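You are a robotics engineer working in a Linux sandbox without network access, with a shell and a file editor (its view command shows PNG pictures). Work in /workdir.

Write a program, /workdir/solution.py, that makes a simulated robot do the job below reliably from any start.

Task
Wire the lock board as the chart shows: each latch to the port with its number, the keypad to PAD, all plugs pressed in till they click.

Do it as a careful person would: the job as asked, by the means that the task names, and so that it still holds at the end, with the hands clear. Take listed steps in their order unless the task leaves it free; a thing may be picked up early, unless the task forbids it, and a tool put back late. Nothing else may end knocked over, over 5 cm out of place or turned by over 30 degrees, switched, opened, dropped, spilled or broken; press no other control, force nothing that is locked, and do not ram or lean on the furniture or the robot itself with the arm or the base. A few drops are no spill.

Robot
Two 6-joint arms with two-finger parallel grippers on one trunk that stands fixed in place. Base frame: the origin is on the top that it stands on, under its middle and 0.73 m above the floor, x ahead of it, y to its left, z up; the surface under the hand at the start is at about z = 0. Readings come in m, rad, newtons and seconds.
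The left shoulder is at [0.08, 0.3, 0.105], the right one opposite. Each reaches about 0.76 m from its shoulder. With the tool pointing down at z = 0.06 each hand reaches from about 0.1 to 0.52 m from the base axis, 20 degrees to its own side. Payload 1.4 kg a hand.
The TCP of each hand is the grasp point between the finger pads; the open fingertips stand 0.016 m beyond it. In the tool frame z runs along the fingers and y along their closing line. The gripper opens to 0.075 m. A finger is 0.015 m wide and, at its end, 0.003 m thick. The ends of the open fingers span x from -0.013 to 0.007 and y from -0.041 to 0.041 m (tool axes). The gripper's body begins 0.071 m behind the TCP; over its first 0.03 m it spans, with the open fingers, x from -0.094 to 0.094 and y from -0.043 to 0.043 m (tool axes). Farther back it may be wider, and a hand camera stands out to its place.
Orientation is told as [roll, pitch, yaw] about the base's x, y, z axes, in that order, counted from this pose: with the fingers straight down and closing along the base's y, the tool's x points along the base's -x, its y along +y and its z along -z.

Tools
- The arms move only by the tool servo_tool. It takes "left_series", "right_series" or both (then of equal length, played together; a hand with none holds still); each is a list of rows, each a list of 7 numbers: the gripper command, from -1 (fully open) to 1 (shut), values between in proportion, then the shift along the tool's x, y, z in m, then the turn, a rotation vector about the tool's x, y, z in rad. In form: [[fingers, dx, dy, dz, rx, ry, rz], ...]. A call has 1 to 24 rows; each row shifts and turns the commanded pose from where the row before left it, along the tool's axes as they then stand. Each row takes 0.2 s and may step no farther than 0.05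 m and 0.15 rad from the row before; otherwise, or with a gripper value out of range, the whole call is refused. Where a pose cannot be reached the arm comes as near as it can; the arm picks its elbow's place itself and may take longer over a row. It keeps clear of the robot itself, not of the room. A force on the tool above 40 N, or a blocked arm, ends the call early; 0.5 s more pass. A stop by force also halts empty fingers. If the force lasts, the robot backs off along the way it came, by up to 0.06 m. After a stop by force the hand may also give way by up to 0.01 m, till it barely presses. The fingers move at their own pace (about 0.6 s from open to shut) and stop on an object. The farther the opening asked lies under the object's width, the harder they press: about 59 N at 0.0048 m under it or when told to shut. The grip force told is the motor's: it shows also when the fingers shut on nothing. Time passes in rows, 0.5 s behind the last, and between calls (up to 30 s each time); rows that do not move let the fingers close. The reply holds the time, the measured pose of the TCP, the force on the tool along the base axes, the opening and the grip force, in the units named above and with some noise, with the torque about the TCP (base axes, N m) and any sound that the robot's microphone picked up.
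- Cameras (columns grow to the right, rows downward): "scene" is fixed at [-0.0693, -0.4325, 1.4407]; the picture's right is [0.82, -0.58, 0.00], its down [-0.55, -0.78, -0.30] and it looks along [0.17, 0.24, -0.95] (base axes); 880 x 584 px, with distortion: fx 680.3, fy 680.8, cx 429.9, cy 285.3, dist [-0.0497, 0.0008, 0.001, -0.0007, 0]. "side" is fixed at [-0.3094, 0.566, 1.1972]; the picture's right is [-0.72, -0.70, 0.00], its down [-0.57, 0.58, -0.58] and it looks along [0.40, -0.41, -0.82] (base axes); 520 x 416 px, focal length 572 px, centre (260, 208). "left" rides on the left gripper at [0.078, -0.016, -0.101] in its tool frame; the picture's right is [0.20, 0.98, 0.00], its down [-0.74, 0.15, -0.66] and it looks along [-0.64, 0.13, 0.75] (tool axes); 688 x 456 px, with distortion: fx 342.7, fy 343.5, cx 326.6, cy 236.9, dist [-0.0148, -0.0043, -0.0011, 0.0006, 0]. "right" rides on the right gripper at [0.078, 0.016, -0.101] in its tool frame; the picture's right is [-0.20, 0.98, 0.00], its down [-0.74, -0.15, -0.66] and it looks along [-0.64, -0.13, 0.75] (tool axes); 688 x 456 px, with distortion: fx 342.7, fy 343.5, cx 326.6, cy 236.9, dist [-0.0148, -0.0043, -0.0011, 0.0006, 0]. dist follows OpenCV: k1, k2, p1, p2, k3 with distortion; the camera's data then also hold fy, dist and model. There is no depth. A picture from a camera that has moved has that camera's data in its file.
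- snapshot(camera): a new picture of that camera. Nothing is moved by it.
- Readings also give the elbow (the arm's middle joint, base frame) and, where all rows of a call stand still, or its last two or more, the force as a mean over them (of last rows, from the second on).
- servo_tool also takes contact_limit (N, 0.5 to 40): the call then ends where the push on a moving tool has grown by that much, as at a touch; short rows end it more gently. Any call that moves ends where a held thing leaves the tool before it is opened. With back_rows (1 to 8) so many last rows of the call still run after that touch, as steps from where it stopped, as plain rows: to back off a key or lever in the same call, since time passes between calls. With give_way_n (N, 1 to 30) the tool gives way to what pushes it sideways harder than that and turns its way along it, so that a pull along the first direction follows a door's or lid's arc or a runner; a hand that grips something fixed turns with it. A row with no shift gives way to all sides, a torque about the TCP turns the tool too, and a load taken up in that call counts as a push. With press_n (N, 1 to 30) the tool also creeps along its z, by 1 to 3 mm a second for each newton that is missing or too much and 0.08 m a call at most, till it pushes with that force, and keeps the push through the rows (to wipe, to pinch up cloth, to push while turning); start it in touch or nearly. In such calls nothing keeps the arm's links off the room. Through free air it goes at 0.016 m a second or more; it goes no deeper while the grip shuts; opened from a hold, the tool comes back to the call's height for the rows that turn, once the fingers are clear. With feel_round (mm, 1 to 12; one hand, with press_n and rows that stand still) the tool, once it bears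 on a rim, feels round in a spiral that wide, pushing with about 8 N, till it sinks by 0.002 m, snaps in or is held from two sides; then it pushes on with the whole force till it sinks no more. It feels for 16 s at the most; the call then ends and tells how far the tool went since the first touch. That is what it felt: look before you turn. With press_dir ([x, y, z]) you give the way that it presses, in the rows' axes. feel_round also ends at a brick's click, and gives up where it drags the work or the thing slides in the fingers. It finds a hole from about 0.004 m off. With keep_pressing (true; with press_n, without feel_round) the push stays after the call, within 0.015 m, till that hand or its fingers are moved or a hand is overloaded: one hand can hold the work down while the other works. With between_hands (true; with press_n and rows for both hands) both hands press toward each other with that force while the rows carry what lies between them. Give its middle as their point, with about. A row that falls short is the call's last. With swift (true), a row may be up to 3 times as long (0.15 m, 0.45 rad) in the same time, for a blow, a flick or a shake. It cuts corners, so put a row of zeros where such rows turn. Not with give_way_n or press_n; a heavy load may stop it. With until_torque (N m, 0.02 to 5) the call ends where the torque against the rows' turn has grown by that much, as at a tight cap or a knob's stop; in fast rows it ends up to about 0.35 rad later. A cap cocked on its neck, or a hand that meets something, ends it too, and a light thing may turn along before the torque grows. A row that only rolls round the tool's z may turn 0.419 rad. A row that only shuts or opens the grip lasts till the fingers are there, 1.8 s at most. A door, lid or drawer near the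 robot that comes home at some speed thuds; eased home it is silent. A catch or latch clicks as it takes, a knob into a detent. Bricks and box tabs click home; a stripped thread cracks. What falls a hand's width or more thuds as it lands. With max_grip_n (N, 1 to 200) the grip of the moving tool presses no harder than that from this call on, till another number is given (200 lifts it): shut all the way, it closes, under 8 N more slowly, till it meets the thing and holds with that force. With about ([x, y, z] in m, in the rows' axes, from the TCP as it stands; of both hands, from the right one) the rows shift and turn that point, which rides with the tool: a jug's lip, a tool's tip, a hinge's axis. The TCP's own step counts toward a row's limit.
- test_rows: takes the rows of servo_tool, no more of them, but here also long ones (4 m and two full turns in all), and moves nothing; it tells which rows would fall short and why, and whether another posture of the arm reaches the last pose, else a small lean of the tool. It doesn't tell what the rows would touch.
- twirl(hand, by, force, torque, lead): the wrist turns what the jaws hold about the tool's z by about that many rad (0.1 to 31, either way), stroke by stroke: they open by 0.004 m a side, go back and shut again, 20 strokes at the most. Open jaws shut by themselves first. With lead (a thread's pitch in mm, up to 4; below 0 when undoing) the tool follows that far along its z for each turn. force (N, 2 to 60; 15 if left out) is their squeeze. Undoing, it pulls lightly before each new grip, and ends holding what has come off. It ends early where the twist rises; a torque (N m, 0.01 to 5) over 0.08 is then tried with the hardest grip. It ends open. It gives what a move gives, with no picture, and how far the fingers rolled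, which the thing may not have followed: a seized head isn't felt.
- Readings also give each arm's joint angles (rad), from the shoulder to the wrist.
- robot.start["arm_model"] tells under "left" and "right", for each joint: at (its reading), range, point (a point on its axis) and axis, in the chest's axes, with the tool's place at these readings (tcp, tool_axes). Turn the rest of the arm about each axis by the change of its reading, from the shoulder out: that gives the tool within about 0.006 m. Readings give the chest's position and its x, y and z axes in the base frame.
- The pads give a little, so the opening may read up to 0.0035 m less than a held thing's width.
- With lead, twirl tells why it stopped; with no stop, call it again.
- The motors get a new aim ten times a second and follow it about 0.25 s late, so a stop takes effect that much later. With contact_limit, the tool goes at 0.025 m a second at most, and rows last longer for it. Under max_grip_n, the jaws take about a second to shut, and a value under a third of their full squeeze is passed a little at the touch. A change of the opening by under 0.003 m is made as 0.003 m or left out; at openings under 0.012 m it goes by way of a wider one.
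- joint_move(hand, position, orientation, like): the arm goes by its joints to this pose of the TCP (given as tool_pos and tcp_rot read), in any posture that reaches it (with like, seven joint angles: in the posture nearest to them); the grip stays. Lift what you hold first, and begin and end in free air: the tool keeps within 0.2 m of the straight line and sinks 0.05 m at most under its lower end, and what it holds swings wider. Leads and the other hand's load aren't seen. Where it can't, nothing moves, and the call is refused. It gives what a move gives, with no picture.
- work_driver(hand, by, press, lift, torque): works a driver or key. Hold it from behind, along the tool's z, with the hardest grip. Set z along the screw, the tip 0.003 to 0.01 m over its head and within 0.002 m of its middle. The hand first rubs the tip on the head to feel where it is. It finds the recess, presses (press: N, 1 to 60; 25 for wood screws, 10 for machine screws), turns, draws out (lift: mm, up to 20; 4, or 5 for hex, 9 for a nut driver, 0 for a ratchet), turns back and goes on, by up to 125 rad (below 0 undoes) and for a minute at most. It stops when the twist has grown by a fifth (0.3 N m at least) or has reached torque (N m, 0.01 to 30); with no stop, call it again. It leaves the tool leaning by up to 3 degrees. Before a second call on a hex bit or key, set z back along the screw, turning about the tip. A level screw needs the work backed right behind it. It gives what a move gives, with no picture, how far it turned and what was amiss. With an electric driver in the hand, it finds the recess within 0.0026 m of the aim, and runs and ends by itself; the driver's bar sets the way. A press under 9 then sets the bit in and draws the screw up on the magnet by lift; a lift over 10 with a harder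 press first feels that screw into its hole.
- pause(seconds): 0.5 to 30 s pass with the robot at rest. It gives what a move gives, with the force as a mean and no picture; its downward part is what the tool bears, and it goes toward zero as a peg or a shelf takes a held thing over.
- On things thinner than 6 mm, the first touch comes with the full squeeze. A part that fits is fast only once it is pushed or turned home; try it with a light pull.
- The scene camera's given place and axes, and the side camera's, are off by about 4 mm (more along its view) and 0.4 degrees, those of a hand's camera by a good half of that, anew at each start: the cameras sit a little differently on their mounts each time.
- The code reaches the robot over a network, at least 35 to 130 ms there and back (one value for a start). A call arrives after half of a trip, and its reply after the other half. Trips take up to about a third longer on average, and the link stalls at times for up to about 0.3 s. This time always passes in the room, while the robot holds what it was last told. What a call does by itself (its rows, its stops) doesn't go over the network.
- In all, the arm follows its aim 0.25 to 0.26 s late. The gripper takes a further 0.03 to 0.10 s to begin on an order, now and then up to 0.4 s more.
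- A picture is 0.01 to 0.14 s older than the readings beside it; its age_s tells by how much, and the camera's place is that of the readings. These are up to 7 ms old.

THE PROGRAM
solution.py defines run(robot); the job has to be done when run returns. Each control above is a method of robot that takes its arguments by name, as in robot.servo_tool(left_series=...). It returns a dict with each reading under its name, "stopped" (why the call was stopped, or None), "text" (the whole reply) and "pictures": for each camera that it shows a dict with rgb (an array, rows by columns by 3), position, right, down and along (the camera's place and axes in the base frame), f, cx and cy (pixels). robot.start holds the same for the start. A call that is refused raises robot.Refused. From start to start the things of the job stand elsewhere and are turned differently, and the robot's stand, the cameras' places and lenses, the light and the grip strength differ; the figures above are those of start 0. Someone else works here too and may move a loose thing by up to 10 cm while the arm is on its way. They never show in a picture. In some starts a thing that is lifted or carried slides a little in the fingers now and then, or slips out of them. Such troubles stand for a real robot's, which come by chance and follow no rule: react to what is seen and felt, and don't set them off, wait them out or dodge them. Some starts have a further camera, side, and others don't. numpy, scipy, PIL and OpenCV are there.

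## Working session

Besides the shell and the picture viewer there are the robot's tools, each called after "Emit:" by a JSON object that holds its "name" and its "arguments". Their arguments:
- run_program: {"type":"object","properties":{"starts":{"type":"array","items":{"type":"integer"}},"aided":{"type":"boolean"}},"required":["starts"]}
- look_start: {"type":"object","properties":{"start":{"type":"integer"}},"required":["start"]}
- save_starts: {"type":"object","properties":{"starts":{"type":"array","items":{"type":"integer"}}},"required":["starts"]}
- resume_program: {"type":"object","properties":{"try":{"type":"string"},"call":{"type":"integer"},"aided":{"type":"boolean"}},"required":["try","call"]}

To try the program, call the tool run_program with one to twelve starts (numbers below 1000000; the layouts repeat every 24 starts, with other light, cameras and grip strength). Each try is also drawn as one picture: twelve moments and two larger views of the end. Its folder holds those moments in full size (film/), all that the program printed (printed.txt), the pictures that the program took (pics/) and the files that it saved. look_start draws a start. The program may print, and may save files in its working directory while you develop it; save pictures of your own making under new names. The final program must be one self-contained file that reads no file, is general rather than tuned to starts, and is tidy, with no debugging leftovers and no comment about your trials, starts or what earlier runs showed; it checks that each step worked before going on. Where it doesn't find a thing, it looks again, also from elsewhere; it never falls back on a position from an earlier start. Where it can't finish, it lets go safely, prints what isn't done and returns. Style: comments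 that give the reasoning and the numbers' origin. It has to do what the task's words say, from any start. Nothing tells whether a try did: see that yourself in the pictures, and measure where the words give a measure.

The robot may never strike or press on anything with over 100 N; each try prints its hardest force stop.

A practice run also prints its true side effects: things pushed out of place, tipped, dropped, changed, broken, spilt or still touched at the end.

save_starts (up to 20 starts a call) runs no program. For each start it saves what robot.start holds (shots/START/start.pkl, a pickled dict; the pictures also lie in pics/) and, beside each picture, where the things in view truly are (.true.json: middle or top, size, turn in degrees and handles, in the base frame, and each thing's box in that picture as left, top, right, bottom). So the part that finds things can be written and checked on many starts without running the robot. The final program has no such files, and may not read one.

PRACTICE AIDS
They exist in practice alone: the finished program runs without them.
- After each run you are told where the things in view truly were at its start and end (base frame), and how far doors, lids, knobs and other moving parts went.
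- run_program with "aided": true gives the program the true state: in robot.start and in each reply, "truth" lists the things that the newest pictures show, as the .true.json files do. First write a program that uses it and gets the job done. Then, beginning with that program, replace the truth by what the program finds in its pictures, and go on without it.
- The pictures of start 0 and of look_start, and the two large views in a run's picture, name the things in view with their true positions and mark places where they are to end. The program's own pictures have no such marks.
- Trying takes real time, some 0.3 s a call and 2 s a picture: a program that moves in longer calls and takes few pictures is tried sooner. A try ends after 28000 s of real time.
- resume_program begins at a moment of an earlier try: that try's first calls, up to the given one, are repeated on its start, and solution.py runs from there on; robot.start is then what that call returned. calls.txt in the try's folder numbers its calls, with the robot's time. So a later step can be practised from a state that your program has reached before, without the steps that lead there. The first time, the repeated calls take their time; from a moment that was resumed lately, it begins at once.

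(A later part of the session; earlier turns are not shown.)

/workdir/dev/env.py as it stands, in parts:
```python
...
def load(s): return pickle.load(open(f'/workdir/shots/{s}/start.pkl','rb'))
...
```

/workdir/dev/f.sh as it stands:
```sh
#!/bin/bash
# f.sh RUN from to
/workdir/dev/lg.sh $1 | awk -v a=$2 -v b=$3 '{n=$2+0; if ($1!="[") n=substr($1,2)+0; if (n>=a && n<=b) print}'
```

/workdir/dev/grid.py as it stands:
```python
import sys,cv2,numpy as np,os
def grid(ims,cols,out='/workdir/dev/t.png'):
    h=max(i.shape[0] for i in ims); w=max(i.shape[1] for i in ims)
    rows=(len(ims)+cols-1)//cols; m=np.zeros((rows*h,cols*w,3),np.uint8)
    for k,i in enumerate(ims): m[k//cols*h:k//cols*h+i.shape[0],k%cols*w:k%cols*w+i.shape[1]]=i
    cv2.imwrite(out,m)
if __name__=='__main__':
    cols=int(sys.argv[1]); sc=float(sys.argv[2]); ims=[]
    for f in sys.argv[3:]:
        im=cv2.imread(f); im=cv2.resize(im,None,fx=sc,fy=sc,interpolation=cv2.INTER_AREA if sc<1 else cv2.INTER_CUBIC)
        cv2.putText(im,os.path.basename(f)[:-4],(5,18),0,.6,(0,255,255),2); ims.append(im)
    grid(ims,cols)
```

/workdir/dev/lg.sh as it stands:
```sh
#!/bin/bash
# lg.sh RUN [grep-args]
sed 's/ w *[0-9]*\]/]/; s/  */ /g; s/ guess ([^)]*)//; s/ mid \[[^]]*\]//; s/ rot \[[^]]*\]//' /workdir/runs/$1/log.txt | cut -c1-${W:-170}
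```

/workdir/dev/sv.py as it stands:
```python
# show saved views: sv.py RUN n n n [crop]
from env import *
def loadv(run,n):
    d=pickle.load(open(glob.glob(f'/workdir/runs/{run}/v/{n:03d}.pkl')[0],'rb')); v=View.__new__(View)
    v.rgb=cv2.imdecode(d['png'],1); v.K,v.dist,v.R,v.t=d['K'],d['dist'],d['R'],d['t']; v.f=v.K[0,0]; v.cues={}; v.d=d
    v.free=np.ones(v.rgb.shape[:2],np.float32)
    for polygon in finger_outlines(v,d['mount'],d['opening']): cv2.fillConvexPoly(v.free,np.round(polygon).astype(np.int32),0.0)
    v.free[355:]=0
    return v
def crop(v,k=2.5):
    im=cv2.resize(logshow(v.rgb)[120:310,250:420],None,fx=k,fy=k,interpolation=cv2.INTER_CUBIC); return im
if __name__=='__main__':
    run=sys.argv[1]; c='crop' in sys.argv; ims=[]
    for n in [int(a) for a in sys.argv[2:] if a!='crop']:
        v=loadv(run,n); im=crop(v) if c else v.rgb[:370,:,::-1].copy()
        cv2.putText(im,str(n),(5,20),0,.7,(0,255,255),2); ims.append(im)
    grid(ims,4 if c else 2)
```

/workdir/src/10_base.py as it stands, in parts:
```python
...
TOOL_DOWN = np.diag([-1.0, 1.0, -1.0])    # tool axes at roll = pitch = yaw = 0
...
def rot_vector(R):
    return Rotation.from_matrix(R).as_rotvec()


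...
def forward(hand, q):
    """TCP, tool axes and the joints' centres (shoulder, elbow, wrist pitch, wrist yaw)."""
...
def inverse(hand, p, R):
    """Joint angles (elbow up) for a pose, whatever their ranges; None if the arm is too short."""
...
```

```bash
cd /workdir; W=150 dev/f.sh 052_start131 1229 1305 | cut -c1-150; W=150 dev/f.sh 052_start131 800 870 | cut -c1-150
```

```text
[1229 2046.6] === CONNECT red latch 1 port 1
[1231 2049.1] v323 left [-68.1 298.6 131.8] f-90 t31 r3 marks 0 d[0. 0. 0.] 
[1231 2049.1] plugs (0.2s) r[ -1.1 242.7 4.4] hd34 tl90 y0.0 q0.89; r[-66.5 259. 6. ] hd-135 tl91 y0.0 q0.79
[1231 2049.1] best of 2: 10.7 r[ -1.1 242.7 4.4] hd34 tl90 y0.0 q0.89 left [ -5.4 239.5 13.9] f47 t13 r6
[1234 2059.8] v324 left [-29.5 225.7 59.8] f47 t11 r6 marks 7 d[-0.7 0.8 -1. ] 
[1234 2059.8] track r[ -1.1 241.4 4.6] hd33 tl91 y0.1 q0.84 
[1234 2059.8] grasp 9.5 [ -5.7 238.4 13.9] f47 t14 r8 (x2.9 y0.0 z10.5 a75) 0.032
[1236 2061.7] v325 left [-27.1 228.4 27.5] f45 t12 r6 marks 4 d[-0.4 -1.3 0.2] 
[1236 2061.7] plugs (0.1s) r[ 12.3 247.2 6.2] hd30 tl98 y0.1 q0.89
[1236 2061.7] track r[ 12.3 247.2 6.2] hd30 tl98 y0.1 q0.89 
[1236 2061.7] grasp 9.9 [ 6.5 243.7 14.8] f42 t22 r9 (x2.9 y0.0 z10.5 a75) 0.032
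[1239 2064.1] v326 left [-23.5 235.5 55.8] f43 t20 r7 marks 5 d[ 0.1 1.3 -1. ] 
[1239 2064.1] track r[ 13.3 248.7 6.2] hd32 tl96 y0.1 q0.87 
[1241 2065.9] v327 left [-10.9 233.5 23.2] f42 t20 r8 marks 3 d[-0.6 -0.6 0.1] 
[1241 2065.9] track r[ 12.4 248. 6.9] hd31 tl98 y0.1 q0.86 
[1244 2068.0] v328 left [-24.6 231.4 57.9] f42 t20 r8 marks 7 d[-0.5 -1.1 -0.4] 
[1244 2068.0] track r[ 13.8 249.3 6.2] hd33 tl95 y0.1 q0.89 
[1246 2069.8] v329 left [-13.7 239.2 19.4] f41 t20 r7 marks 3 d[ 0.6 1.2 -0.5] 
[1246 2069.8] plugs (0.2s) r[ 23.7 252.4 6.6] hd32 tl98 y0.1 q0.88
[1246 2069.8] track r[ 23.7 252.4 6.6] hd32 tl98 y0.1 q0.88 
[1246 2069.8] grasp 9.5 [ 18.1 248.8 15.2] f44 t22 r9 (x2.9 y0.0 z10.5 a75) 0.032
[1249 2072.3] v330 left [-13.8 233.1 56.2] f43 t20 r8 marks 5 d[-1.2 -1.2 -0.9] 
[1249 2072.3] track r[ 23.9 252.8 6.1] hd33 tl96 y0.1 q0.90 
[1251 2074.0] v331 left [ -0.9 239.1 20.1] f44 t20 r8 marks 0 d[0. 0. 0.] 
[1251 2074.0] plugs (0.2s) r[ 37.6 260.6 6.5] hd38 tl93 y0.8 q0.76; r[ 35.3 264.1 20.8] hd3 tl35 y0.5 q0.67
[1251 2074.0] track r[ 37.6 260.6 6.5] hd38 tl93 y0.8 q0.76 
[1251 2074.0] grasp 13.8 [ 28. 259. 16.2] f36 t29 r24 (x2.6 y0.0 z13.5 a65) 0.023
[1253 2076.8] RECOVER <run_path>.Setback: the plug keeps moving
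[1256 2080.8] === CONNECT red latch 1 port 1
[1258 2082.4] v332 left [-70.6 237.4 173.4] f29 t28 r-1 marks 11 d[-1. 0.2 -0.1] 
[1258 2082.4] plugs (0.5s) r[ 36.8 262.6 10.1] hd39 tl94 y1.0 q0.87; r[-58.4 286.3 7.5] hd-61 tl90 y0.0 q0.59
[1258 2082.4] best of 1: 15.1 r[ 36.8 262.6 10.1] hd39 tl94 y1.0 q0.87 left [ 30.7 260.5 18.9] f38 t19 r14
[1260 2086.7] v333 left [ -6. 255.9 58.4] f38 t16 r14 marks 8 d[-0.8 -1.2 -0. ] 
[1260 2086.7] plugs (0.1s) r[ 63.8 278.5 7.3] hd68 tl90 y0.0 q0.83
[1260 2086.7] track r[ 63.8 278.5 7.3] hd68 tl90 y0.0 q0.83 
[1260 2086.7] grasp 9.6 [ 61.9 273.9 14.8] f68 t15 r0 (x2.9 y0.0 z8.5 a75) 0.032
[1263 2089.8] v334 left [ 45.7 257.8 56.7] f68 t13 r-1 marks 0 d[0. 0. 0.] 
[1263 2089.8] plugs (0.1s) r[ 52.4 274.9 8.4] hd53 tl84 y0.4 q0.86
[1263 2089.8] track r[ 52.4 274.9 8.4] hd53 tl84 y0.4 q0.86 
[1263 2089.8] grasp 10.4 [ 49.7 269.5 17.4] f52 t19 r-8 (x2.6 y0.0 z10.5 a65) 0.032
[1265 2092.1] v335 left [ 32.2 258.4 21.6] f51 t18 r-10 marks 0 d[0. 0. 0.] 
[1265 2092.1] plugs (0.1s) r[ 47.9 276.8 6.7] hd53 tl89 y0.1 q0.90
[1265 2092.1] track r[ 47.9 276.8 6.7] hd53 tl89 y0.1 q0.90 
[1268 2094.2] v336 left [ 26.7 248.5 59.5] f52 t17 r-9 marks 3 d[ 0.5 -1.2 0.1] 
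[1268 2094.2] plugs (0.1s) r[ 40. 269.4 8.2] hd49 tl90 y0.9 q0.93
[1268 2094.2] track r[ 40. 269.4 8.2] hd49 tl90 y0.9 q0.93 
[1268 2094.2] grasp 10.4 [ 36.2 266.1 15.6] f49 t15 r6 (x2.9 y0.0 z8.5 a75) 0.032
[1270 2096.3] v337 left [ 21.1 257.7 25.9] f49 t13 r6 marks 0 d[0. 0. 0.] 
[1270 2096.3] plugs (0.1s) r[ 34.5 283.1 19. ] hd60 tl91 y0.0 q0.71
[1270 2096.3] track r[ 34.5 283.1 19. ] hd60 tl91 y0.0 q0.71 
[1270 2096.3] grasp 7.5 [ 32.2 278.5 26.3] f60 t16 r-2 (x2.9 y0.0 z8.5 a75) 0.032
[1273 2098.8] v338 left [ 13. 263.3 64.8] f59 t15 r-5 marks 0 d[0. 0. 0.] 
[1273 2098.8] plugs (0.1s) r[ 27.6 271.6 7.9] hd48 tl90 y0.9 q0.90
[1273 2098.8] track r[ 27.6 271.6 7.9] hd48 tl90 y0.9 q0.90 
[1273 2098.8] grasp 11.3 [ 22. 267.3 16.1] f48 t25 r9 (x2.6 y0.0 z10.5 a65) 0.032
[1275 2100.7] v339 left [ 12.7 249.2 36.4] f49 t24 r12 marks 3 d[-0.5 -0.6 0.7] 
[1275 2100.7] plugs (0.2s) r[ 31. 264.7 8.3] hd42 tl96 y1.0 q0.83
[1275 2100.7] track r[ 31. 264.7 8.3] hd42 tl96 y1.0 q0.83 
[1275 2100.7] grasp 9.8 [ 25. 261.7 16.9] f41 t21 r11 (x2.9 y0.0 z10.5 a75) 0.032
[1277 2102.3] v340 left [ 4.6 254.7 20.7] f41 t19 r10 marks 0 d[0. 0. 0.] 
[1277 2102.3] plugs (0.1s) r[ 18. 277.1 5.8] hd59 tl89 y0.0 q0.89
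[1277 2102.3] track r[ 18. 277.1 5.8] hd59 tl89 y0.0 q0.89 
[1277 2102.3] grasp 9.1 [ 15.5 273. 13.4] f59 t14 r0 (x2.9 y0.0 z8.5 a75) 0.032
[1279 2104.9] RECOVER <run_path>.Setback: the plug keeps moving
[1282 2108.4] === CONNECT red latch 1 port 1
[1284 2110.5] v341 left [-77.2 233.9 154.6] f30 t43 r-1 marks 11 d[-0.6 0.8 -0.8] 
[1284 2110.5] plugs (0.2s) r[ 16.3 276.9 8.2] hd59 tl90 y0.0 q0.95; r[-66.1 314.7 7.8] hd-34 tl90 y0.0 q0.89
[1284 2110.5] best of 2: 14.8 r[ 16.3 276.9 8.2] hd59 tl90 y0.0 q0.95 left [ 13.7 272.7 15.7] f59 t15 r-0
[1286 2115.8] v342 left [ -9.5 256.7 56.5] f58 t13 r-2 marks 0 d[0. 0. 0.] 
[1286 2115.8] track r[ 18.4 278.4 4.1] hd59 tl90 y0.0 q0.95 
[1286 2115.8] grasp 9.8 [ 15.3 274. 13.5] f59 t15 r2 (x2.9 y0.0 z10.5 a75) 0.032
[1288 2117.8] v343 left [ 1.7 263. 24.7] f58 t13 r2 marks 0 d[0. 0. 0.] 
[1288 2117.8] plugs (0.1s) r[ 19.9 277.2 5.8] hd59 tl90 y0.3 q0.92
[1288 2117.8] track r[ 19.9 277.2 5.8] hd59 tl90 y0.3 q0.92 
[1290 2119.2] v344 left [ 5.7 261.4 23.3] f58 t13 r2 marks 0 d[0. 0. 0.] 
[1290 2119.2] track r[ 22.3 276.4 8.6] hd60 tl90 y0.4 q0.83 
[1293 2121.3] v345 left [ -3.5 257.1 63.9] f58 t13 r0 marks 3 d[-0.3 -2.2 0.2] 
[1293 2121.3] plugs (0.1s) r[ 14.8 278.7 5.2] hd63 tl89 y0.0 q0.93
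[1293 2121.3] track r[ 14.8 278.7 5.2] hd63 tl89 y0.0 q0.93 
[1295 2123.3] v346 left [ -6.7 266.4 25.2] f58 t13 r0 marks 0 d[0. 0. 0.] 
[1295 2123.3] track r[ 15.9 278.7 5.3] hd63 tl90 y0.0 q0.88 
[1298 2125.4] v347 left [ -9.3 260.1 59.3] f58 t13 r1 marks 0 d[0. 0. 0.] 
[1298 2125.4] track r[ 14.8 279.8 4.8] hd64 tl89 y0.0 q0.93 
[1300 2127.1] v348 left [ -5.4 266.7 25.1] f58 t13 r-0 marks 0 d[0. 0. 0.] 
[1300 2127.1] track r[ 16. 279. 4.8] hd64 tl91 y0.0 q0.85 
[1303 2129.3] v349 left [ -8.3 260.5 56.9] f58 t13 r1 marks 0 d[0. 0. 0.] 
[1303 2129.3] track r[ 15.4 280.3 4.7] hd64 tl89 y0.0 q0.93 
[1304 2131.0] RECOVER <run_path>.Setback: the plug keeps moving
[ 800 1380.2] settled off [-2.8 -1.2 -2. ]
[ 801 1381.6] bear [-3.8 1.4 0. ] aim [ 82.6 182. 14.6] got [ 81.8 177.3 6.7] F [ 9.4 -3.8 -0.3]
[ 803 1382.6] v210 left [ 94.6 172.4 37.8] f160 t-30 r-1 marks 0 d[0. 0. 0.] 
[ 803 1382.6] held (x-3.0 y0.1 z9.9 a73) q0.53 span 14.9 tip [ 87.6 174.8 14.6] 
[ 803 1382.6] held (x-4.2 y-0.4 z11.2 a61) q0.52 span 14.9 tip [ 92.4 172.6 11.4] 
[ 806 1385.4] v211 left [ 89.2 164.1 63.5] f130 t-31 r-2 marks 8 d[-0.5 -3.4 0.9] 
[ 806 1385.4] held (x-2.6 y-0.0 z9.7 a72) q0.85 span 14.9 tip [ 84. 169.2 40. ] 
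[ 809 1389.7] settled off [-2.1 -2.5 -1.1]
[ 810 1391.1] bear [-4. 1.5 0. ] aim [ 80.1 182.9 14.8] got [ 78. 178.9 10.5] F [-4.4 2.7 -0.6]
[ 812 1392.2] v212 left [ 83.9 175.6 45.6] f160 t-25 r-1 marks 0 d[0. 0. 0.] 
[ 812 1392.2] held (x-5.5 y-0.1 z9.9 a58) q0.81 span 14.9 tip [ 81.1 176.1 20.5] 
[ 815 1395.7] settled off [-2.1 -2.8 -3.4]
[ 816 1397.2] bear [-3.8 1.4 0. ] aim [ 83. 181.8 12.5] got [ 80.6 177.5 9.5] F [-1.5 1.6 -0.8]
[ 818 1398.2] v213 left [ 80. 177. 47.5] f159 t-23 r-1 marks 0 d[0. 0. 0.] 
[ 818 1398.2] held (x-7.6 y-0.1 z11.2 a44) q0.75 span 14.9 tip [ 83.3 175.2 19.5] 
[ 821 1401.7] settled off [-4.8 -2.4 -4.4]
[ 822 1403.1] bear [-3.6 1.3 0. ] aim [ 81.6 182.3 10.6] got [ 78.1 177.8 8. ] F [-2.7 2.4 -0.1]
[ 824 1404.2] v214 left [ 74.4 180.8 51.1] f160 t-19 r-0 marks 0 d[0. 0. 0.] 
[ 824 1404.2] held (x-10.2 y-0.2 z10.7 a23) q0.82 span 14.9 tip [ 85. 176.4 22.3] 
[ 825 1405.6] INSERT port 1 (x-10.2 y-0.2 z10.7 a23) facing 120
[ 826 1407.7] RECOVER <run_path>.Setback: something holds the left hand back
[ 833 1417.0] === CONNECT red port 1 latch 1
[ 835 1421.5] v215 left [-19. 166.3 188.6] f29 t44 r-0 marks 8 d[-0.7 -0.2 -1.6] 
[ 835 1421.5] plugs (1.6s) r[ 34.3 257.6 9. ] hd150 tl89 y0.0 q0.89; r[402.1 36.8 13.6] hd128 tl110 y0.5 q0.50; r[ 109. -178.6 18.4] hd136 tl46 y0.7 q
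[ 837 1424.7] v216 left [ 24.8 189. 157.5] f29 t28 r-0 marks 8 d[-1.4 -1.5 0.3] 
[ 837 1424.7] plugs (0.7s) r[ 34.8 258.2 10. ] hd145 tl84 y1.0 q0.82
[ 837 1424.7] trace [ 34.8 258.2 10. ] 0.27; last [200.8 226.1 -2.8] zmax 120
[ 837 1424.7] END r[ 34.8 258.2 10. ] hd145 tl84 y1.0 q0.82
[ 837 1424.7] best of 1: 10.8 r[ 34.8 258.2 10. ] hd145 tl84 y1.0 q0.82 left [ 36.2 255.3 18.5] f147 t-1 r11
[ 839 1433.3] v217 left [ 28. 239.4 71.9] f146 t-2 r10 marks 6 d[ 0.9 -2.4 0.3] 
[ 839 1433.3] track r[ 33.8 257.5 9.2] hd147 tl83 y0.1 q0.87 
[ 839 1433.3] grasp 8.2 [ 35.7 255.4 17.8] f148 t-2 r6 (x3.0 y0.0 z8.5 a85) 0.032
[ 841 1435.2] v218 left [ 28.7 251. 31.8] f148 t-1 r4 marks 0 d[0. 0. 0.] 
[ 841 1435.2] track r[ 34. 257.9 8.6] hd147 tl82 y0.1 q0.83 
[ 843 1436.3] v219 left [ 30.1 252. 31.3] f147 t-1 r5 marks 0 d[0. 0. 0.] 
[ 843 1436.3] track r[ 33.5 258.8 8.6] hd147 tl82 y0.1 q0.84 
[ 845 1438.6] settled off [-4.8 -3.6 -1.9]
[ 849 1443.0] v220 left [ 31.9 253.2 64.2] f147 t-1 r5 marks 5 d[ 1.3 -0.8 0.7] 
[ 849 1443.0] held (x0.0 y-0.1 z5.9 a81 n) q0.89 span 14.0 tip [ 14.1 265.4 54.4] 
[ 849 1443.0] cp source [ 34.8 258.2 10. ]
[ 849 1443.0] TURN (x0.0 y-0.1 z5.9 a81 n) -> 25 at [ 88. 180. 18.] way [-0.9 0.3 0. ] tilts [-28.6 -20. ]
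[ 851 1445.6] v221 left [104.2 166.3 44.8] f159 t-27 r-1 marks 0 d[0. 0. 0.] 
[ 851 1445.6] held (x-0.1 y-0.1 z6.2 a81 n) q0.80 span 14.0 tip [ 90.3 171. 26.1] 
[ 854 1449.1] settled off [-2.8 -1.6 -2.2]
[ 855 1450.5] bear [-3.8 1.4 0. ] aim [ 83.4 181.7 14.6] got [ 84. 176.6 5.3] F [ 6.3 -2.3 -0.2]
[ 857 1451.6] v222 left [ 98.8 170.8 32.9] f160 t-28 r-0 marks 0 d[0. 0. 0.] 
[ 857 1451.6] held (x-1.7 y-0.1 z7.2 a72 n) q0.46 span 13.8 tip [ 88.7 174.2 11.7] 
[ 857 1451.6] held (x-1.7 y-0.1 z7.3 a72 n) q0.48 span 13.8 tip [ 88.9 174.2 11.6] 
[ 860 1454.4] v223 left [ 91.1 163.2 56.4] f130 t-28 r-2 marks 7 d[-0.7 -2.2 0.8] 
[ 860 1454.4] held (x-1.1 y-0.1 z6.5 a73 n) q0.88 span 13.8 tip [ 83. 171.5 35.6] 
[ 863 1458.8] settled off [-2.3 -2.7 -1.1]
[ 864 1460.2] bear [-4.4 1.6 0. ] aim [ 80.8 182.6 16. ] got [ 78.9 178.6 10.9] F [ 0.5 0.6 -2. ]
[ 866 1461.3] v224 left [ 92.7 173.8 50.4] f160 t-25 r-1 marks 0 d[0. 0. 0.] 
[ 866 1461.3] held (x-4.2 y-0.2 z8.3 a59 n) q0.82 span 13.8 tip [ 87.9 175. 26.4] 
[ 869 1464.8] settled off [-3.8 -0.7 -0.2]
[ 870 1466.3] bear [-4.3 1.6 0. ] aim [ 83.1 181.8 13. ] got [ 82.6 177.2 11.1] F [ 3.3 1. -0.2]
```

```bash
cd /workdir/dev; python3 sv.py 052_start131 324 325 329 331 343 346
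```

```text
(no output)
```

View /workdir/dev/t.png

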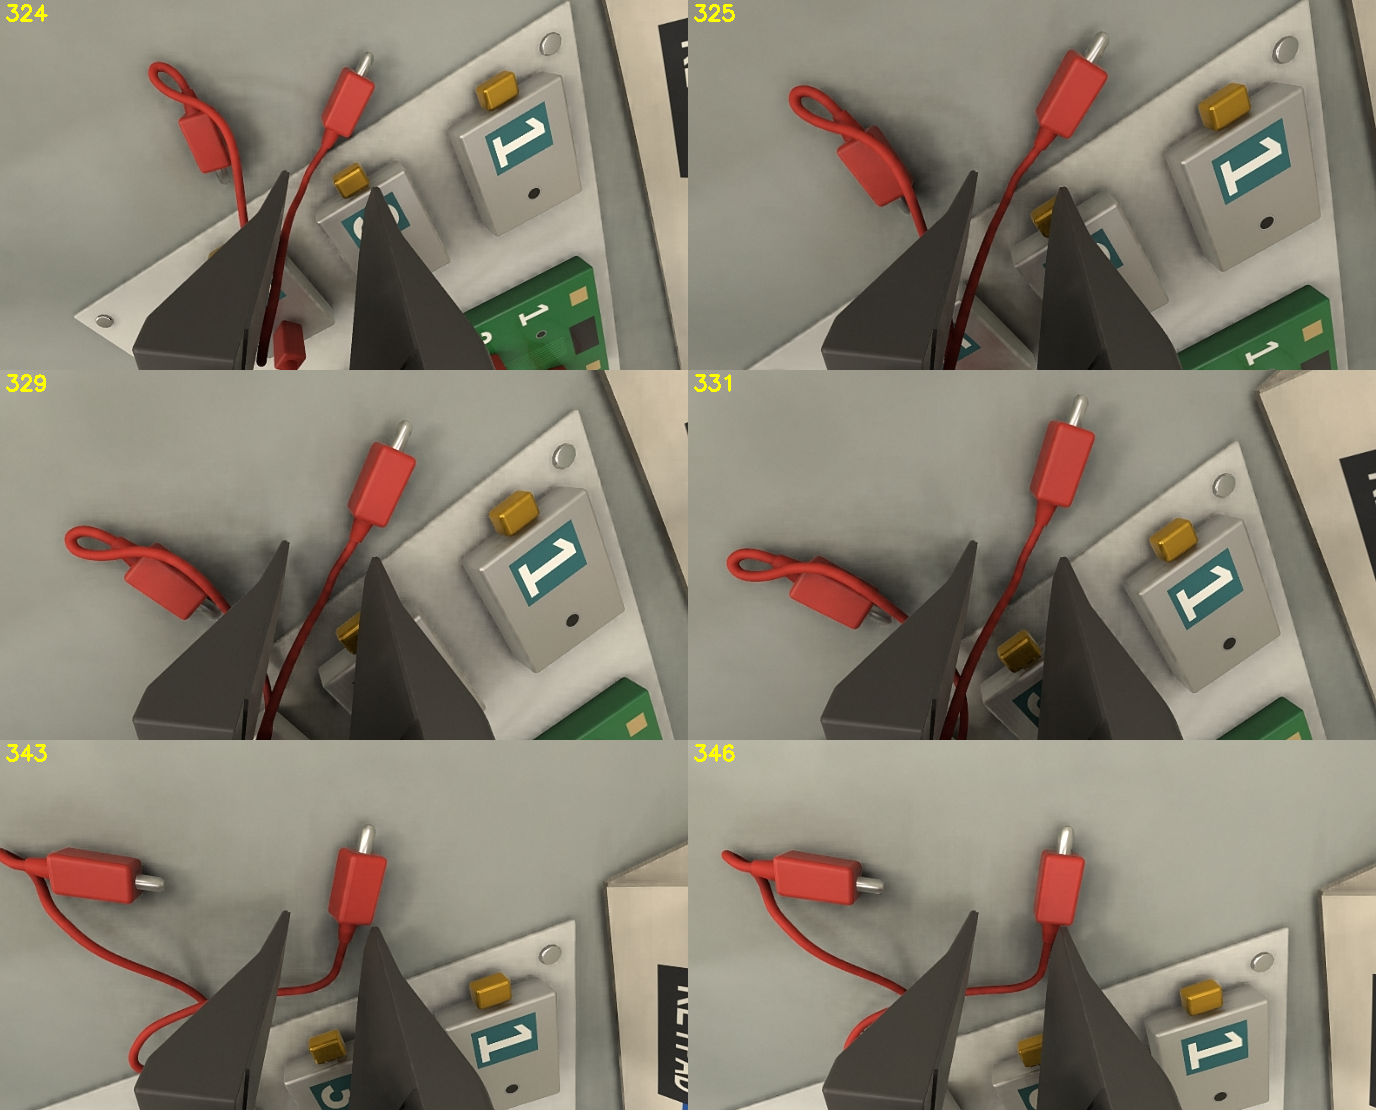

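```bash
cd /workdir/dev; cat > drift.py <<'EOF'
from env import *
for run in sys.argv[1:]:
    rows=[]
    for p in sorted(glob.glob(f'/workdir/runs/{run}/v/*.pkl')):
        d=pickle.load(open(p,'rb'))
        a=forward(d['hand'],d['command']); b=forward(d['hand'],d['q'])
        rows.append((int(p[-7:-4]),d['hand'],(a[0]-b[0])*1000,(d['command']-d['q'])*1000, np.degrees(rot_vector(a[1]@b[1].T))))
    print(run)
    for h in ('left','right'):
        r=[x for x in rows if x[1]==h]
        for i in range(0,len(r),15):
            c=r[i:i+15]; print(h,c[0][0],c[-1][0],np.round(np.median([x[2] for x in c],0),1),np.round(np.median([x[4] for x in c],0),1),np.round(np.median([x[3] for x in c],0)))
EOF
python3 drift.py 052_start131 052_start127 052_start126; grep -c joint_move ../runs/052_start*/calls.txt; grep -n "short" ../runs/052_start131/log.txt | cut -c1-220
```

```text
052_start131
left 109 132 [-1.7 -0.4 -1. ] [ 0.3 -0.  -0.1] [ 9.  2.  0.  9. -3. 10.  7.]
left 133 147 [ 6.5  5.8 -1.8] [ 1.4 -1.3  0.5] [-14.   8.   0.   6. -18.  31. -10.]
left 148 173 [3.9 4.9 2.9] [ 0.9 -1.1  0. ] [-8. -6.  0. -4. -7. 22. -9.]
left 174 188 [5.  4.6 0.7] [ 1.  -0.9  0.5] [ -6.   7.   0. -12.   1.  27.  -1.]
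left 189 203 [ 3.6  5.5 -0.3] [ 1.6 -1.   0.6] [-8.  9.  0.  4. -8. 17. -4.]
left 204 218 [6.2 5.3 1.9] [ 0.6 -1.1  0.4] [ -9.   4.   0. -14.  -0.  13.  -4.]
left 219 233 [4.6 4.2 1.4] [ 0.5 -0.7  0.5] [ -9.   6.   0. -12.  13.  14.  -7.]
left 234 279 [ 7.2  6.5 -0.4] [ 1.5 -1.1  0.5] [-8. 15.  0.  1. -9. 21. -8.]
left 280 307 [13.3  5.5  3.9] [ 1.2 -2.   0.7] [-10.   6.   0. -37.   0.  22.  -3.]
left 308 322 [16.1  4.3 20.1] [ 0.3 -3.   0.5] [-13. -10.   0. -61.  34.  27. -10.]
left 323 337 [15.5  8.5  6.1] [ 1.6 -2.1  0.6] [-25.  17.   0. -33.  -8.  44. -21.]
left 338 352 [15.4  8.8  8.1] [ 1.7 -2.   0.8] [-29.  18.   0. -25.   2.  42. -18.]
left 353 369 [12.6  4.9  4.8] [ 1.3 -2.1  0.7] [-16.  17.   0. -30.  -8.  27. -16.]
left 383 390 [13.4  8.3 10.6] [ 1.4 -1.7  0.9] [-14.  12.   0. -49.   9.  25. -10.]
right 1 15 [ 0.3 -1.4 -2.1] [0.  0.5 0. ] [-1. 10.  0.  3. -2.  5. -4.]
right 16 30 [ 1.3 -0.5 -2.7] [ 0.1  0.1 -0.2] [-5. 11.  0. -8. -3.  5. -2.]
right 31 45 [ 1.4 -1.  -2.4] [0.  0.4 0.2] [-0. 14.  0. -9.  3. -1. -2.]
right 46 60 [ 2.8 -0.6 -3.5] [-0.7  0.4  0.1] [ 3. 20.  0. -4. -1. -4.  1.]
right 61 75 [ 1.1  1.2 -5.1] [0.1 0.6 0.3] [  3.  22.   0.  -4.   3. -11.  -0.]
right 76 90 [4.3 2.3 3.6] [ 0.7 -0.5  0.2] [  2.   5.   0. -20.   7. -14.  -4.]
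right 91 105 [ 0.7  1.1 -2.5] [-0.2  0.6  0.2] [ 1. 14.  0.  5. -8. -7. -3.]
right 106 154 [-1.3  1.3 -3.5] [0.3 0.2 0.2] [  4.   7.   0.   4. -11.  -8.   0.]
right 155 250 [-0.9  0.3 -5.9] [-0.2  0.4 -0. ] [ 4. 10.  0.  7. -4.  5.  4.]
right 251 265 [ 0.1  0.2 -3.1] [0.1 0.1 0.2] [-3. 10.  0.  1. -1. -7. -6.]
right 266 287 [ 0.3  1.7 -0.5] [0.2 0.2 0.2] [ 1. 14.  0. -8.  1. -8. -3.]
right 288 375 [-0.5  1.1  0.2] [ 0.2 -0.1 -0. ] [ 2. -0.  0.  1.  4.  5.  1.]
right 376 382 [ -6.2  -5.9 -26.3] [-2.5  3.1 -0.5] [ 0. 31.  0. 18.  9.  8.  4.]
052_start127
left 15 80 [ 0.2 -1.2 -1.5] [-0.3 -0.  -0.2] [ -2.   7.   0.   0.  -1. -12.  -4.]
left 81 95 [ 0.3  1.  -5. ] [0.2 0.2 0. ] [-2.  6.  0. 13. -9.  2. -2.]
left 96 120 [ 0.1 -0.  -4.7] [ 0.   0.3 -0. ] [ 3. 11.  0.  5. -3. 11. -4.]
left 121 135 [ -2.3   2.1 -10.1] [ 0.8  1.  -0. ] [-2. 21.  0. 21. -6.  6. -6.]
left 136 150 [ 1.3  0.6 -4.1] [ 0.2  0.6 -0.2] [-2. 11.  0.  5. -9.  9. -3.]
left 151 165 [ 2.6 -0.7 -6.4] [-0.6  0.1 -0.2] [ 3. 17.  0.  1. -7. -9.  1.]
left 166 180 [ 0.9  0.1 -5.1] [-0.4  0.4 -0.2] [  0.  16.   0.   3. -12.  -9.  -5.]
left 181 195 [ 1.4 -0.8 -5.1] [-0.3  0.6 -0.1] [ 1. 14.  0.  5. -4. -9. -0.]
left 196 210 [ 1.7 -0.1 -1.1] [-0.4 -0.3 -0.1] [  1.  -2.   0.  -7.  -4. -10.  -1.]
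left 211 225 [ 1.3 -0.  -4.7] [-0.3  0.4 -0.2] [ -1.  16.   0.  10.  -6. -10.  -6.]
left 226 240 [ 1.1  0.7 -7. ] [-0.7  0.4 -0.1] [ -2.  16.   0.   5. -13.  -8.  -3.]
left 241 255 [ 0.1 -0.2 -3.5] [-0.5  0.5 -0.2] [-2. 15.  0.  4. -4. -9. -3.]
left 256 270 [ 0.3  0.5 -1.2] [ 0.1  0.4 -0.1] [-2. 15.  0.  0.  1.  3. -4.]
left 271 285 [-0.4  0.8 -0.8] [-0.5  0.2 -0.1] [-4. 11.  0. -5.  1. -9. -4.]
left 286 300 [ 0.9  0.8 -1.1] [0.1 0.3 0. ] [ -4.  11.   0.  -5.   5. -10.  -2.]
left 301 302 [ 5.8 -0.7  2.8] [-0.1 -0.8  0.1] [ -4.   9.   0. -17.  -6.   2.  -2.]
right 1 28 [-0.8  0.1 -1.9] [-0.4 -0.1 -0. ] [ 3.  9.  0. -0.  3.  7. -1.]
right 29 43 [ -5.4  -7.1 -28.6] [-2.5  2.5  0. ] [-2. 35.  0. 21.  1.  3. -6.]
right 44 58 [ -8.7  -3.4 -29.5] [-2.4  3.1  0.1] [ 5. 38.  0. 20.  7. -2.  4.]
right 59 73 [ -9.  -4. -30.] [-2.5  3.2  0.1] [ 3. 36.  0. 14. 10. -3.  4.]
right 74 109 [ 0.3  0.2 -3. ] [-0.2  0.2  0.1] [ 3. 16.  0. -0.  6.  8.  5.]
052_start126
left 22 36 [ 0.9 -0.7 -0.3] [ 0.1  0.2 -0.1] [ 3. 10.  0.  3. -4.  3.  2.]
left 37 61 [-0.9  0.8 -4.1] [-0.   0.7  0.2] [ 1. 13.  0.  0. -2. -4.  5.]
left 62 88 [ 1.5 -1.3 10.4] [-0.1 -0.6  0.1] [  4. -12.   0. -14.   7.  -3.   7.]
left 89 117 [ 0.9 -1.2 -1.7] [-0.   0.2  0.3] [ 4.  8.  0. -3.  1.  5.  7.]
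left 118 132 [-0.7 -1.1 -1.7] [-0.2  0.5  0.1] [ 2.  5.  0.  6.  6. -9.  4.]
left 133 147 [-1.2 -0.9  1.7] [ 0.  -0.5 -0.1] [-3.  3.  0. -6.  0. -8. -3.]
left 148 162 [ -4.6  -1.5 -14.3] [0.  1.9 0.1] [  5.  25.   0.  24. -20.   1.   7.]
left 163 177 [-0.4 -1.1 -4.1] [-0.1  0.3  0.1] [ 4.  3.  0.  9. -3. -7.  0.]
left 178 192 [ 0.7 -0.7  0.5] [-0.1 -0.5 -0.1] [-2.  4.  0. -1.  3. -9. -3.]
left 193 207 [ 1.1 -2.1  7.2] [-0.9 -1.   0.2] [ -4. -17.   0.  -9.  11. -19.  -1.]
left 208 222 [-1.3  1.8 -1.5] [0.8 0.8 0. ] [ 5.  5.  0.  1. -7. 14. -5.]
left 223 237 [-3.3  0.4 -4.9] [ 0.9  1.6 -0.2] [ 4. 12.  0. 16. -9. 27. -3.]
left 238 252 [-0.2 -2.  -2.6] [-0.5  0.2 -0.1] [ 9.  6.  0.  7. -5. -7.  5.]
left 253 267 [ 0.3 -2.7 -2.3] [ 0.  0. -0.] [6. 2. 0. 0. 2. 1. 7.]
left 268 282 [-0.7 -2.2 -3.2] [-0.2  0.3  0.1] [ 2.  6.  0.  9. -2. -4.  3.]
left 283 285 [-3.1 -3.3 -2.3] [ 0.6  1.2 -0.5] [19. 12.  0. -0.  6.  1. 12.]
right 1 15 [ 0.5  0.5 -1.1] [-0.  -0.3  0.1] [ 3.  7.  0. -9. -6. -5.  3.]
right 16 50 [-1.   0.  -2.4] [-0.4  0.2 -0.1] [ 4. 13.  0. -6. 10.  7.  5.]
right 51 93 [-0.5 -0.2  0.3] [-0.2 -0.1 -0.1] [  2.  13.   0. -15.  12.   8.   4.]
right 94 105 [-0.3  0.3 -1. ] [-0.3 -0.1 -0.1] [  2.  17.   0. -19.  15.   8.   5.]
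../runs/052_start120/calls.txt:2
../runs/052_start121/calls.txt:1
../runs/052_start122/calls.txt:0
../runs/052_start123/calls.txt:0
../runs/052_start124/calls.txt:0
../runs/052_start125/calls.txt:32
../runs/052_start126/calls.txt:0
../runs/052_start127/calls.txt:1
../runs/052_start128/calls.txt:4
../runs/052_start129/calls.txt:1
../runs/052_start130/calls.txt:1
../runs/052_start131/calls.txt:4
```

```bash
cd /workdir; W=210 dev/lg.sh 052_start125 | sed -n '66,140p' | grep -v "^ \|^$"; sed -n '20,45p' runs/052_start125/calls.txt | cut -c1-200
```

```text
[ 38 57.5] === CONNECT blue keypad PAD
[ 40 62.6] v10 left [-276.6 -327.9 175. ] f90 t-30 r-0 marks 0 d[0. 0. 0.] 
[ 40 62.6] plugs (0.1s) b[-290.8 -469.1 10.8] hd-159 tl89 y0.0 q0.94; b[-282.3 -515.1 12.5] hd-159 tl89 y0.0 q0.89
[ 40 62.6] best of 2: 16.1 b[-282.3 -515.1 12.5] hd-159 tl89 y0.0 q0.89 left [-276.3 -510.7 20.1] f-159 t34 r-15
[ 42 69.5] v11 left [-251.1 -487.8 64.5] f-159 t34 r-15 marks 0 d[0. 0. 0.] 
[ 42 69.5] plugs (0.1s) b[-279.6 -508.5 8.6] hd-155 tl90 y0.1 q0.90; b[-288. -461.9 11.1] hd-156 tl89 y0.0 q0.90
[ 42 69.5] track b[-279.6 -508.5 8.6] hd-155 tl90 y0.1 q0.90 
[ 42 69.5] grasp 10.6 [-273.3 -505.2 16.4] f-155 t35 r-3 (x1.5 y0.0 z10.5 a55) 0.032
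[ 44 71.2] v12 left [-265. -500.7 30.9] f-155 t35 r-3 marks 0 d[0. 0. 0.] 
[ 44 71.2] track b[-283. -507.9 10. ] hd-155 tl89 y0.1 q0.87 
[ 45 72.1] !! short out of reach, approached as far as the arm can: row 1 (row 1: the arm would meet the robot's body; short by 0.009 m and 0.017 rad)
[ 45 72.1] RECOVER Traceback (most recent call last):
Refused: it found no way there; nothing moved
[ 47 73.8] !! short d out of reach, approached as far as the arm can: row 1 (row 1: the arm would meet the robot's body; short by 0.011 m and 0.0 rad)
[ 48 74.6] === CONNECT blue keypad PAD
[ 49 75.4] !! short out of reach, approached as far as the arm can: row 1 (row 1: the arm would meet the robot's body; short by 0.023 m and 0.035 rad)
[ 50 76.2] RECOVER <run_path>.Setback: the left arm was stopped: out of reach
[ 52 78.1] !! short d out of reach, approached as far as the arm can: row 1 (row 1: the arm would meet the robot's body; short by 0.013 m and 0.0 rad)
[ 53 78.8] === CONNECT blue keypad PAD
[ 54 80.1] !! short out of reach, approached as far as the arm can: row 1 (row 1: the arm would meet the robot's body; short by 0.022 m and 0.035 rad)
[ 55 80.9] RECOVER <run_path>.Setback: the left arm was stopped: out of reach
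[ 57 83.0] !! short out of reach, approached as far as the arm can: row 1 (row 1: the arm would meet the robot's body; short by 0.017 m and 0.017 rad)
[ 57 83.0] === CONNECT blue keypad PAD
[ 58 84.3] !! short out of reach, approached as far as the arm can: row 1 (row 1: the arm would meet the robot's body; short by 0.043 m and 0.07 rad)
[ 59 85.1] RECOVER <run_path>.Setback: the left arm was stopped: out of reach
[ 61 87.2] !! short d out of reach, approached as far as the arm can: row 1 (row 1: the arm would meet the robot's body; short by 0.014 m and 0.0 rad)
[ 61 87.2] === CONNECT blue keypad PAD
[ 62 88.5] !! short out of reach, approached as far as the arm can: row 1 (row 1: the arm would meet the robot's body; short by 0.037 m and 0.07 rad)
[ 62 88.5] RECOVER Traceback (most recent call last):
20 38.8 s servo_tool
21 38.8 s snapshot
22 40.4 s servo_tool
23 40.4 s snapshot
24 42.0 s servo_tool
25 42.7 s servo_tool
26 43.7 s servo_tool
27 45.8 s servo_tool
28 47.1 s servo_tool
29 47.8 s servo_tool
30 48.6 s servo_tool
31 49.4 s servo_tool
32 50.5 s servo_tool
33 51.3 s servo_tool
34 52.7 s servo_tool
35 53.5 s joint_move
36 55.2 s servo_tool
37 56.6 s servo_tool
38 57.5 s servo_tool
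39 62.6 s servo_tool
40 62.6 s snapshot
41 69.5 s servo_tool
42 69.6 s snapshot
43 71.2 s servo_tool
44 71.3 s snapshot
45 72.1 s servo_tool
```

View /workdir/runs/052_start125/film.png

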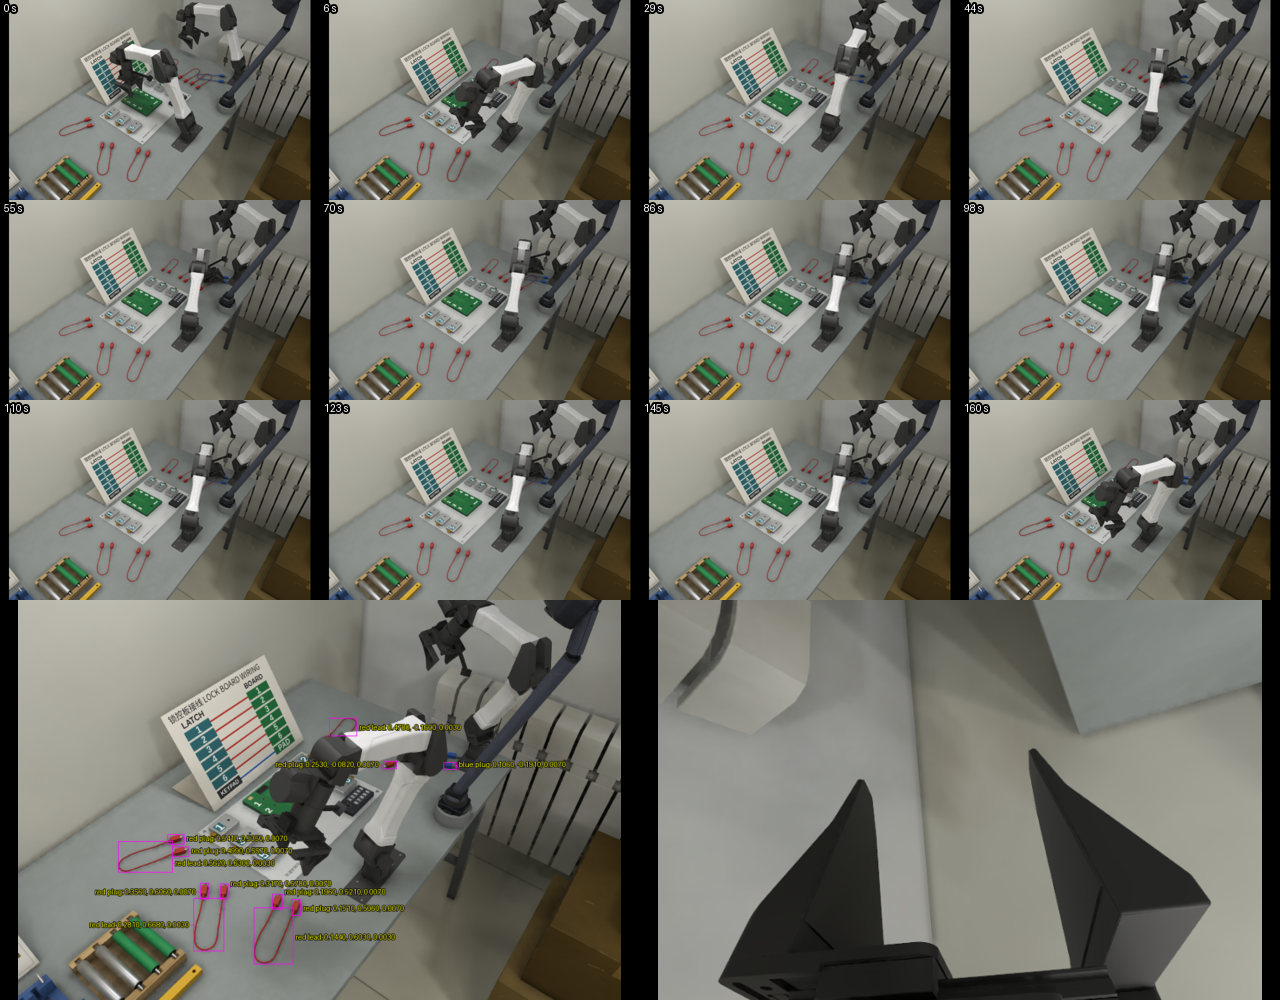

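```bash
cd /workdir; cat dev/mk.py; cat > dev/probe125.py <<'EOF'
def run(robot):
    R = Rotation.from_euler("xyz", robot.start["left_tcp_rot"]).as_matrix() @ TOOL_DOWN
    print(robot.start["left_tool_pos"], robot.start["left_joint angles"], robot.start["right_joint angles"], robot.start["right_tool_pos"])
    def t(d):
        r = robot.test_rows(left_series=[[1, *map(float, R.T @ np.array(d) / 10), 0, 0, 0]] * 10)
        print(d, r["text"][:330].replace("\n", " "))
    for d in ([0, 0, 0.1], [0.1, 0, 0], [0, 0.1, 0], [0, -0.1, 0], [-0.1, 0, 0]):
        t(d)
    q = np.array(robot.start["right_joint angles"]); q[0] += 0.9
    p, Rr, _ = forward("right", q)
    r = robot.joint_move(hand="right", position=p.tolist(), orientation=Rotation.from_matrix(Rr @ TOOL_DOWN).as_euler("xyz").tolist(), like=q.tolist())
    print("moved", r["right_joint angles"])
    for d in ([0, 0, 0.1], [0, -0.1, 0]):
        t(d)
EOF
cat src/10_base.py dev/probe125.py > solution.py
```

```text
# usage: mk.py [limit] [checkpoint]   (debug build)    |   mk.py final
import glob,sys
a=sys.argv[1:]
files=sorted(glob.glob('/workdir/src/[0-8]*.py'))
if a and a[0]=='final':
    text="\n\n\n".join(open(f).read().strip("\n") for f in files+['/workdir/src/90_run.py'])+"\n"
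else:
    text="\n\n\n".join(open(f).read().strip("\n") for f in files+['/workdir/dev/dbg.py']+a[2:])+"\n"
    text+=f"LIMIT={int(a[0]) if a else 0}\nRESUME={a[1] if len(a)>1 and a[1]!='-' else None!r}\n"
compile(text,'solution.py','exec')
open('/workdir/solution.py','w').write(text)
print(len(text.splitlines()),'lines')
```

Emit:
{"name": "resume_program", "arguments": {"try": "052_start125", "call": 28, "aided": true}}

```text
start 125: the program crashed; ended at 47 s after 6 calls; force stops 0; side effects: lock plug6a is still touched; lock red lead1 is still touched; picture: runs/053_start125/film.png
truly, at the start (base frame, m): red lead middle [0.144, 0.603, 0.003]; red plug middle [0.151, 0.506, 0.007], turned 18.0 degrees; red plug middle [0.196, 0.521, 0.007], turned 18.0 degrees; red lead middle [0.222, -0.15, 0.004]; red plug middle [0.261, -0.062, 0.007], turned 170.0 degrees; red plug middle [0.213, -0.052, 0.007], turned 170.0 degrees; red lead middle [0.281, 0.668, 0.003]; red plug middle [0.317, 0.578, 0.007], turned 36.0 degrees; red plug middle [0.356, 0.606, 0.007], turned 36.0 degrees; red lead middle [0.315, -0.156, 0.003]; red plug middle [0.353, -0.067, 0.007], turned 171.0 degrees; red plug middle [0.306, -0.059, 0.007], turned 171.0 degrees; red lead middle [0.562, 0.63, 0.003]; red plug middle [0.499, 0.557, 0.007], turned -27.0 degrees; red plug middle [0.541, 0.535, 0.007], turned -27.0 degrees; red lead middle [0.478, -0.16, 0.003]
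truly, at the end (base frame, m): red lead middle [0.144, 0.603, 0.003]; red plug middle [0.151, 0.506, 0.007], turned 18.0 degrees; red plug middle [0.196, 0.521, 0.007], turned 18.0 degrees; red lead middle [0.205, -0.162, 0.004]; red plug middle [0.206, -0.07, 0.007], turned 168.0 degrees; red lead middle [0.281, 0.668, 0.003]; red plug middle [0.317, 0.578, 0.007], turned 36.0 degrees; red plug middle [0.356, 0.606, 0.007], turned 36.0 degrees; red lead middle [0.315, -0.156, 0.003]; red plug middle [0.353, -0.067, 0.007], turned 171.0 degrees; red plug middle [0.306, -0.059, 0.007], turned 171.0 degrees; red lead middle [0.562, 0.63, 0.003]; red plug middle [0.499, 0.557, 0.007], turned -27.0 degrees; red plug middle [0.541, 0.535, 0.007], turned -27.0 degrees; red lead middle [0.478, -0.16, 0.003]; red plug middle [0.488, -0.064, 0.007], turned -171.0 degrees
[0.1127, -0.2022, 0.039] [1.166, 0.888, 0.0, 1.225, 0.913, 0.773, 1.529] [-0.379, -0.457, 0.0, 1.881, 1.1, 1.58, -0.003] [0.2828, -0.3904, 0.2156]
[0, 0, 0.1] left hand would fall short: row 2, 3, 4, 5, 6, 7, 8, 9, 10 (row 2: the arm would meet the robot's body; short by 0.006 m and 0.0 rad; another posture of the arm reaches the last pose)
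[0.1, 0, 0] every row is in reach
[0, 0.1, 0] every row is in reach
[0, -0.1, 0] left hand would fall short: row 7, 8, 9, 10 (row 7: the arm would meet the robot's body; short by 0.01 m and 0.0 rad; no clear posture reaches the last pose from here; it does with the tool turned by [-0.192, 0.14, 0.122] rad about the base axes)
[-0.1, 0, 0] left hand would fall short: row 2, 3, 4, 5, 6, 7, 8, 9, 10 (row 2: the arm would meet the robot's body; short by 0.006 m and 0.0 rad; no clear posture reaches the last pose from here)
Traceback (most recent call last):
  File "solution.py", line 164, in run
    r = robot.joint_move(hand="right", position=p.tolist(), orientation=Rotation.from_matrix(Rr @ TOOL_DOWN).as_euler("xyz").tolist(), like=q.tolist())
Refused: it found no way there; nothing moved
```

```bash
cd /workdir/dev; cat > t1.py <<'EOF'
from env import *
q=np.array([1.166, 0.888, 0.0, 1.225, 0.913, 0.773, 1.529])
p,R,J=forward('left',q); print(p,np.round(J,3))
for d in ([0,0,0],[0,0,.014],[-.014,0,0],[0,-.06,0],[0.1,0,0],[0,0.1,0]):
    q2=inverse('left',p+d,R); print(d,np.round(q2,3))
print('cam',p+R@[0.078,-0.016,-0.101],'rails',p+R@[0.094,0,-0.086],p+R@[-0.094,0,-0.086], 'tip', p+R@[0,0,0.016])
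qr=np.array([-0.379, -0.457, 0.0, 1.881, 1.1, 1.58, -0.003]); print(np.round(forward('right',qr)[2],3))
EOF
python3 t1.py; grep -h "meet the robot" ../runs/0[345]*/log.txt | wc -l;  grep -l "meet the robot" ../runs/0[345]*/log.txt
```

```text
[ 0.1122 -0.2021  0.0387] [[ 0.068  0.282  0.105]
 [ 0.149  0.093  0.272]
 [ 0.243 -0.128  0.197]
 [ 0.247 -0.136  0.123]]
[0, 0, 0] [1.166 0.888 0.    1.225 0.913 0.773 1.529]
[0, 0, 0.014] [1.166 0.87  0.    1.2   0.956 0.773 1.529]
[-0.014, 0, 0] [1.193 0.857 0.    1.283 0.858 0.777 1.568]
[0, -0.06, 0] [1.211 1.198 0.    0.634 1.15  0.779 1.592]
[0.1, 0, 0] [0.989 1.323 0.    0.381 1.505 0.769 1.275]
[0, 0.1, 0] [1.063 0.587 0.    1.756 0.789 0.767 1.382]
cam [ 0.1275 -0.1934  0.1661] rails [ 0.1012 -0.1866  0.1647] [ 0.231  -0.1564  0.0321] tip [ 0.1022 -0.2078  0.0276]
[[ 0.079 -0.307  0.105]
 [-0.03  -0.264  0.342]
 [ 0.187 -0.351  0.437]
 [ 0.227 -0.367  0.377]]
54
../runs/030_start10/log.txt
../runs/035_start11/log.txt
../runs/038_start42/log.txt
../runs/039_start51/log.txt
../runs/039_start52/log.txt
../runs/041_start47/log.txt
../runs/043_start83/log.txt
../runs/044_start110/log.txt
../runs/050_start2028/log.txt
../runs/052_start125/log.txt
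../runs/052_start128/log.txt
```

```bash
cd /workdir; ls runs/053_start125/film | head -20; python3 - <<'EOF'
from PIL import Image
import glob
f=sorted(glob.glob('/workdir/runs/052_start125/film/*'))
print(f)
im=Image.open(f[3]); print(im.size)
w,h=im.size
im.crop((int(w*.4),0,int(w*.9),int(h*.75))).resize((int(w*.5*2.5),int(h*.75*2.5)),Image.LANCZOS).save('/workdir/dev/t.png')
EOF
```

```text
00_0s.png
01_6s.png
02_6s.png
03_14s.png
04_20s.png
05_20s.png
06_29s.png
07_29s.png
08_38s.png
09_44s.png
10_44s.png
11_47s.png
['/workdir/runs/052_start125/film/00_0s.png', '/workdir/runs/052_start125/film/01_6s.png', '/workdir/runs/052_start125/film/02_29s.png', '/workdir/runs/052_start125/film/03_44s.png', '/workdir/runs/052_start125/film/04_55s.png', '/workdir/runs/052_start125/film/05_70s.png', '/workdir/runs/052_start125/film/06_86s.png', '/workdir/runs/052_start125/film/07_98s.png', '/workdir/runs/052_start125/film/08_110s.png', '/workdir/runs/052_start125/film/09_123s.png', '/workdir/runs/052_start125/film/10_145s.png', '/workdir/runs/052_start125/film/11_160s.png']
(640, 400)
```

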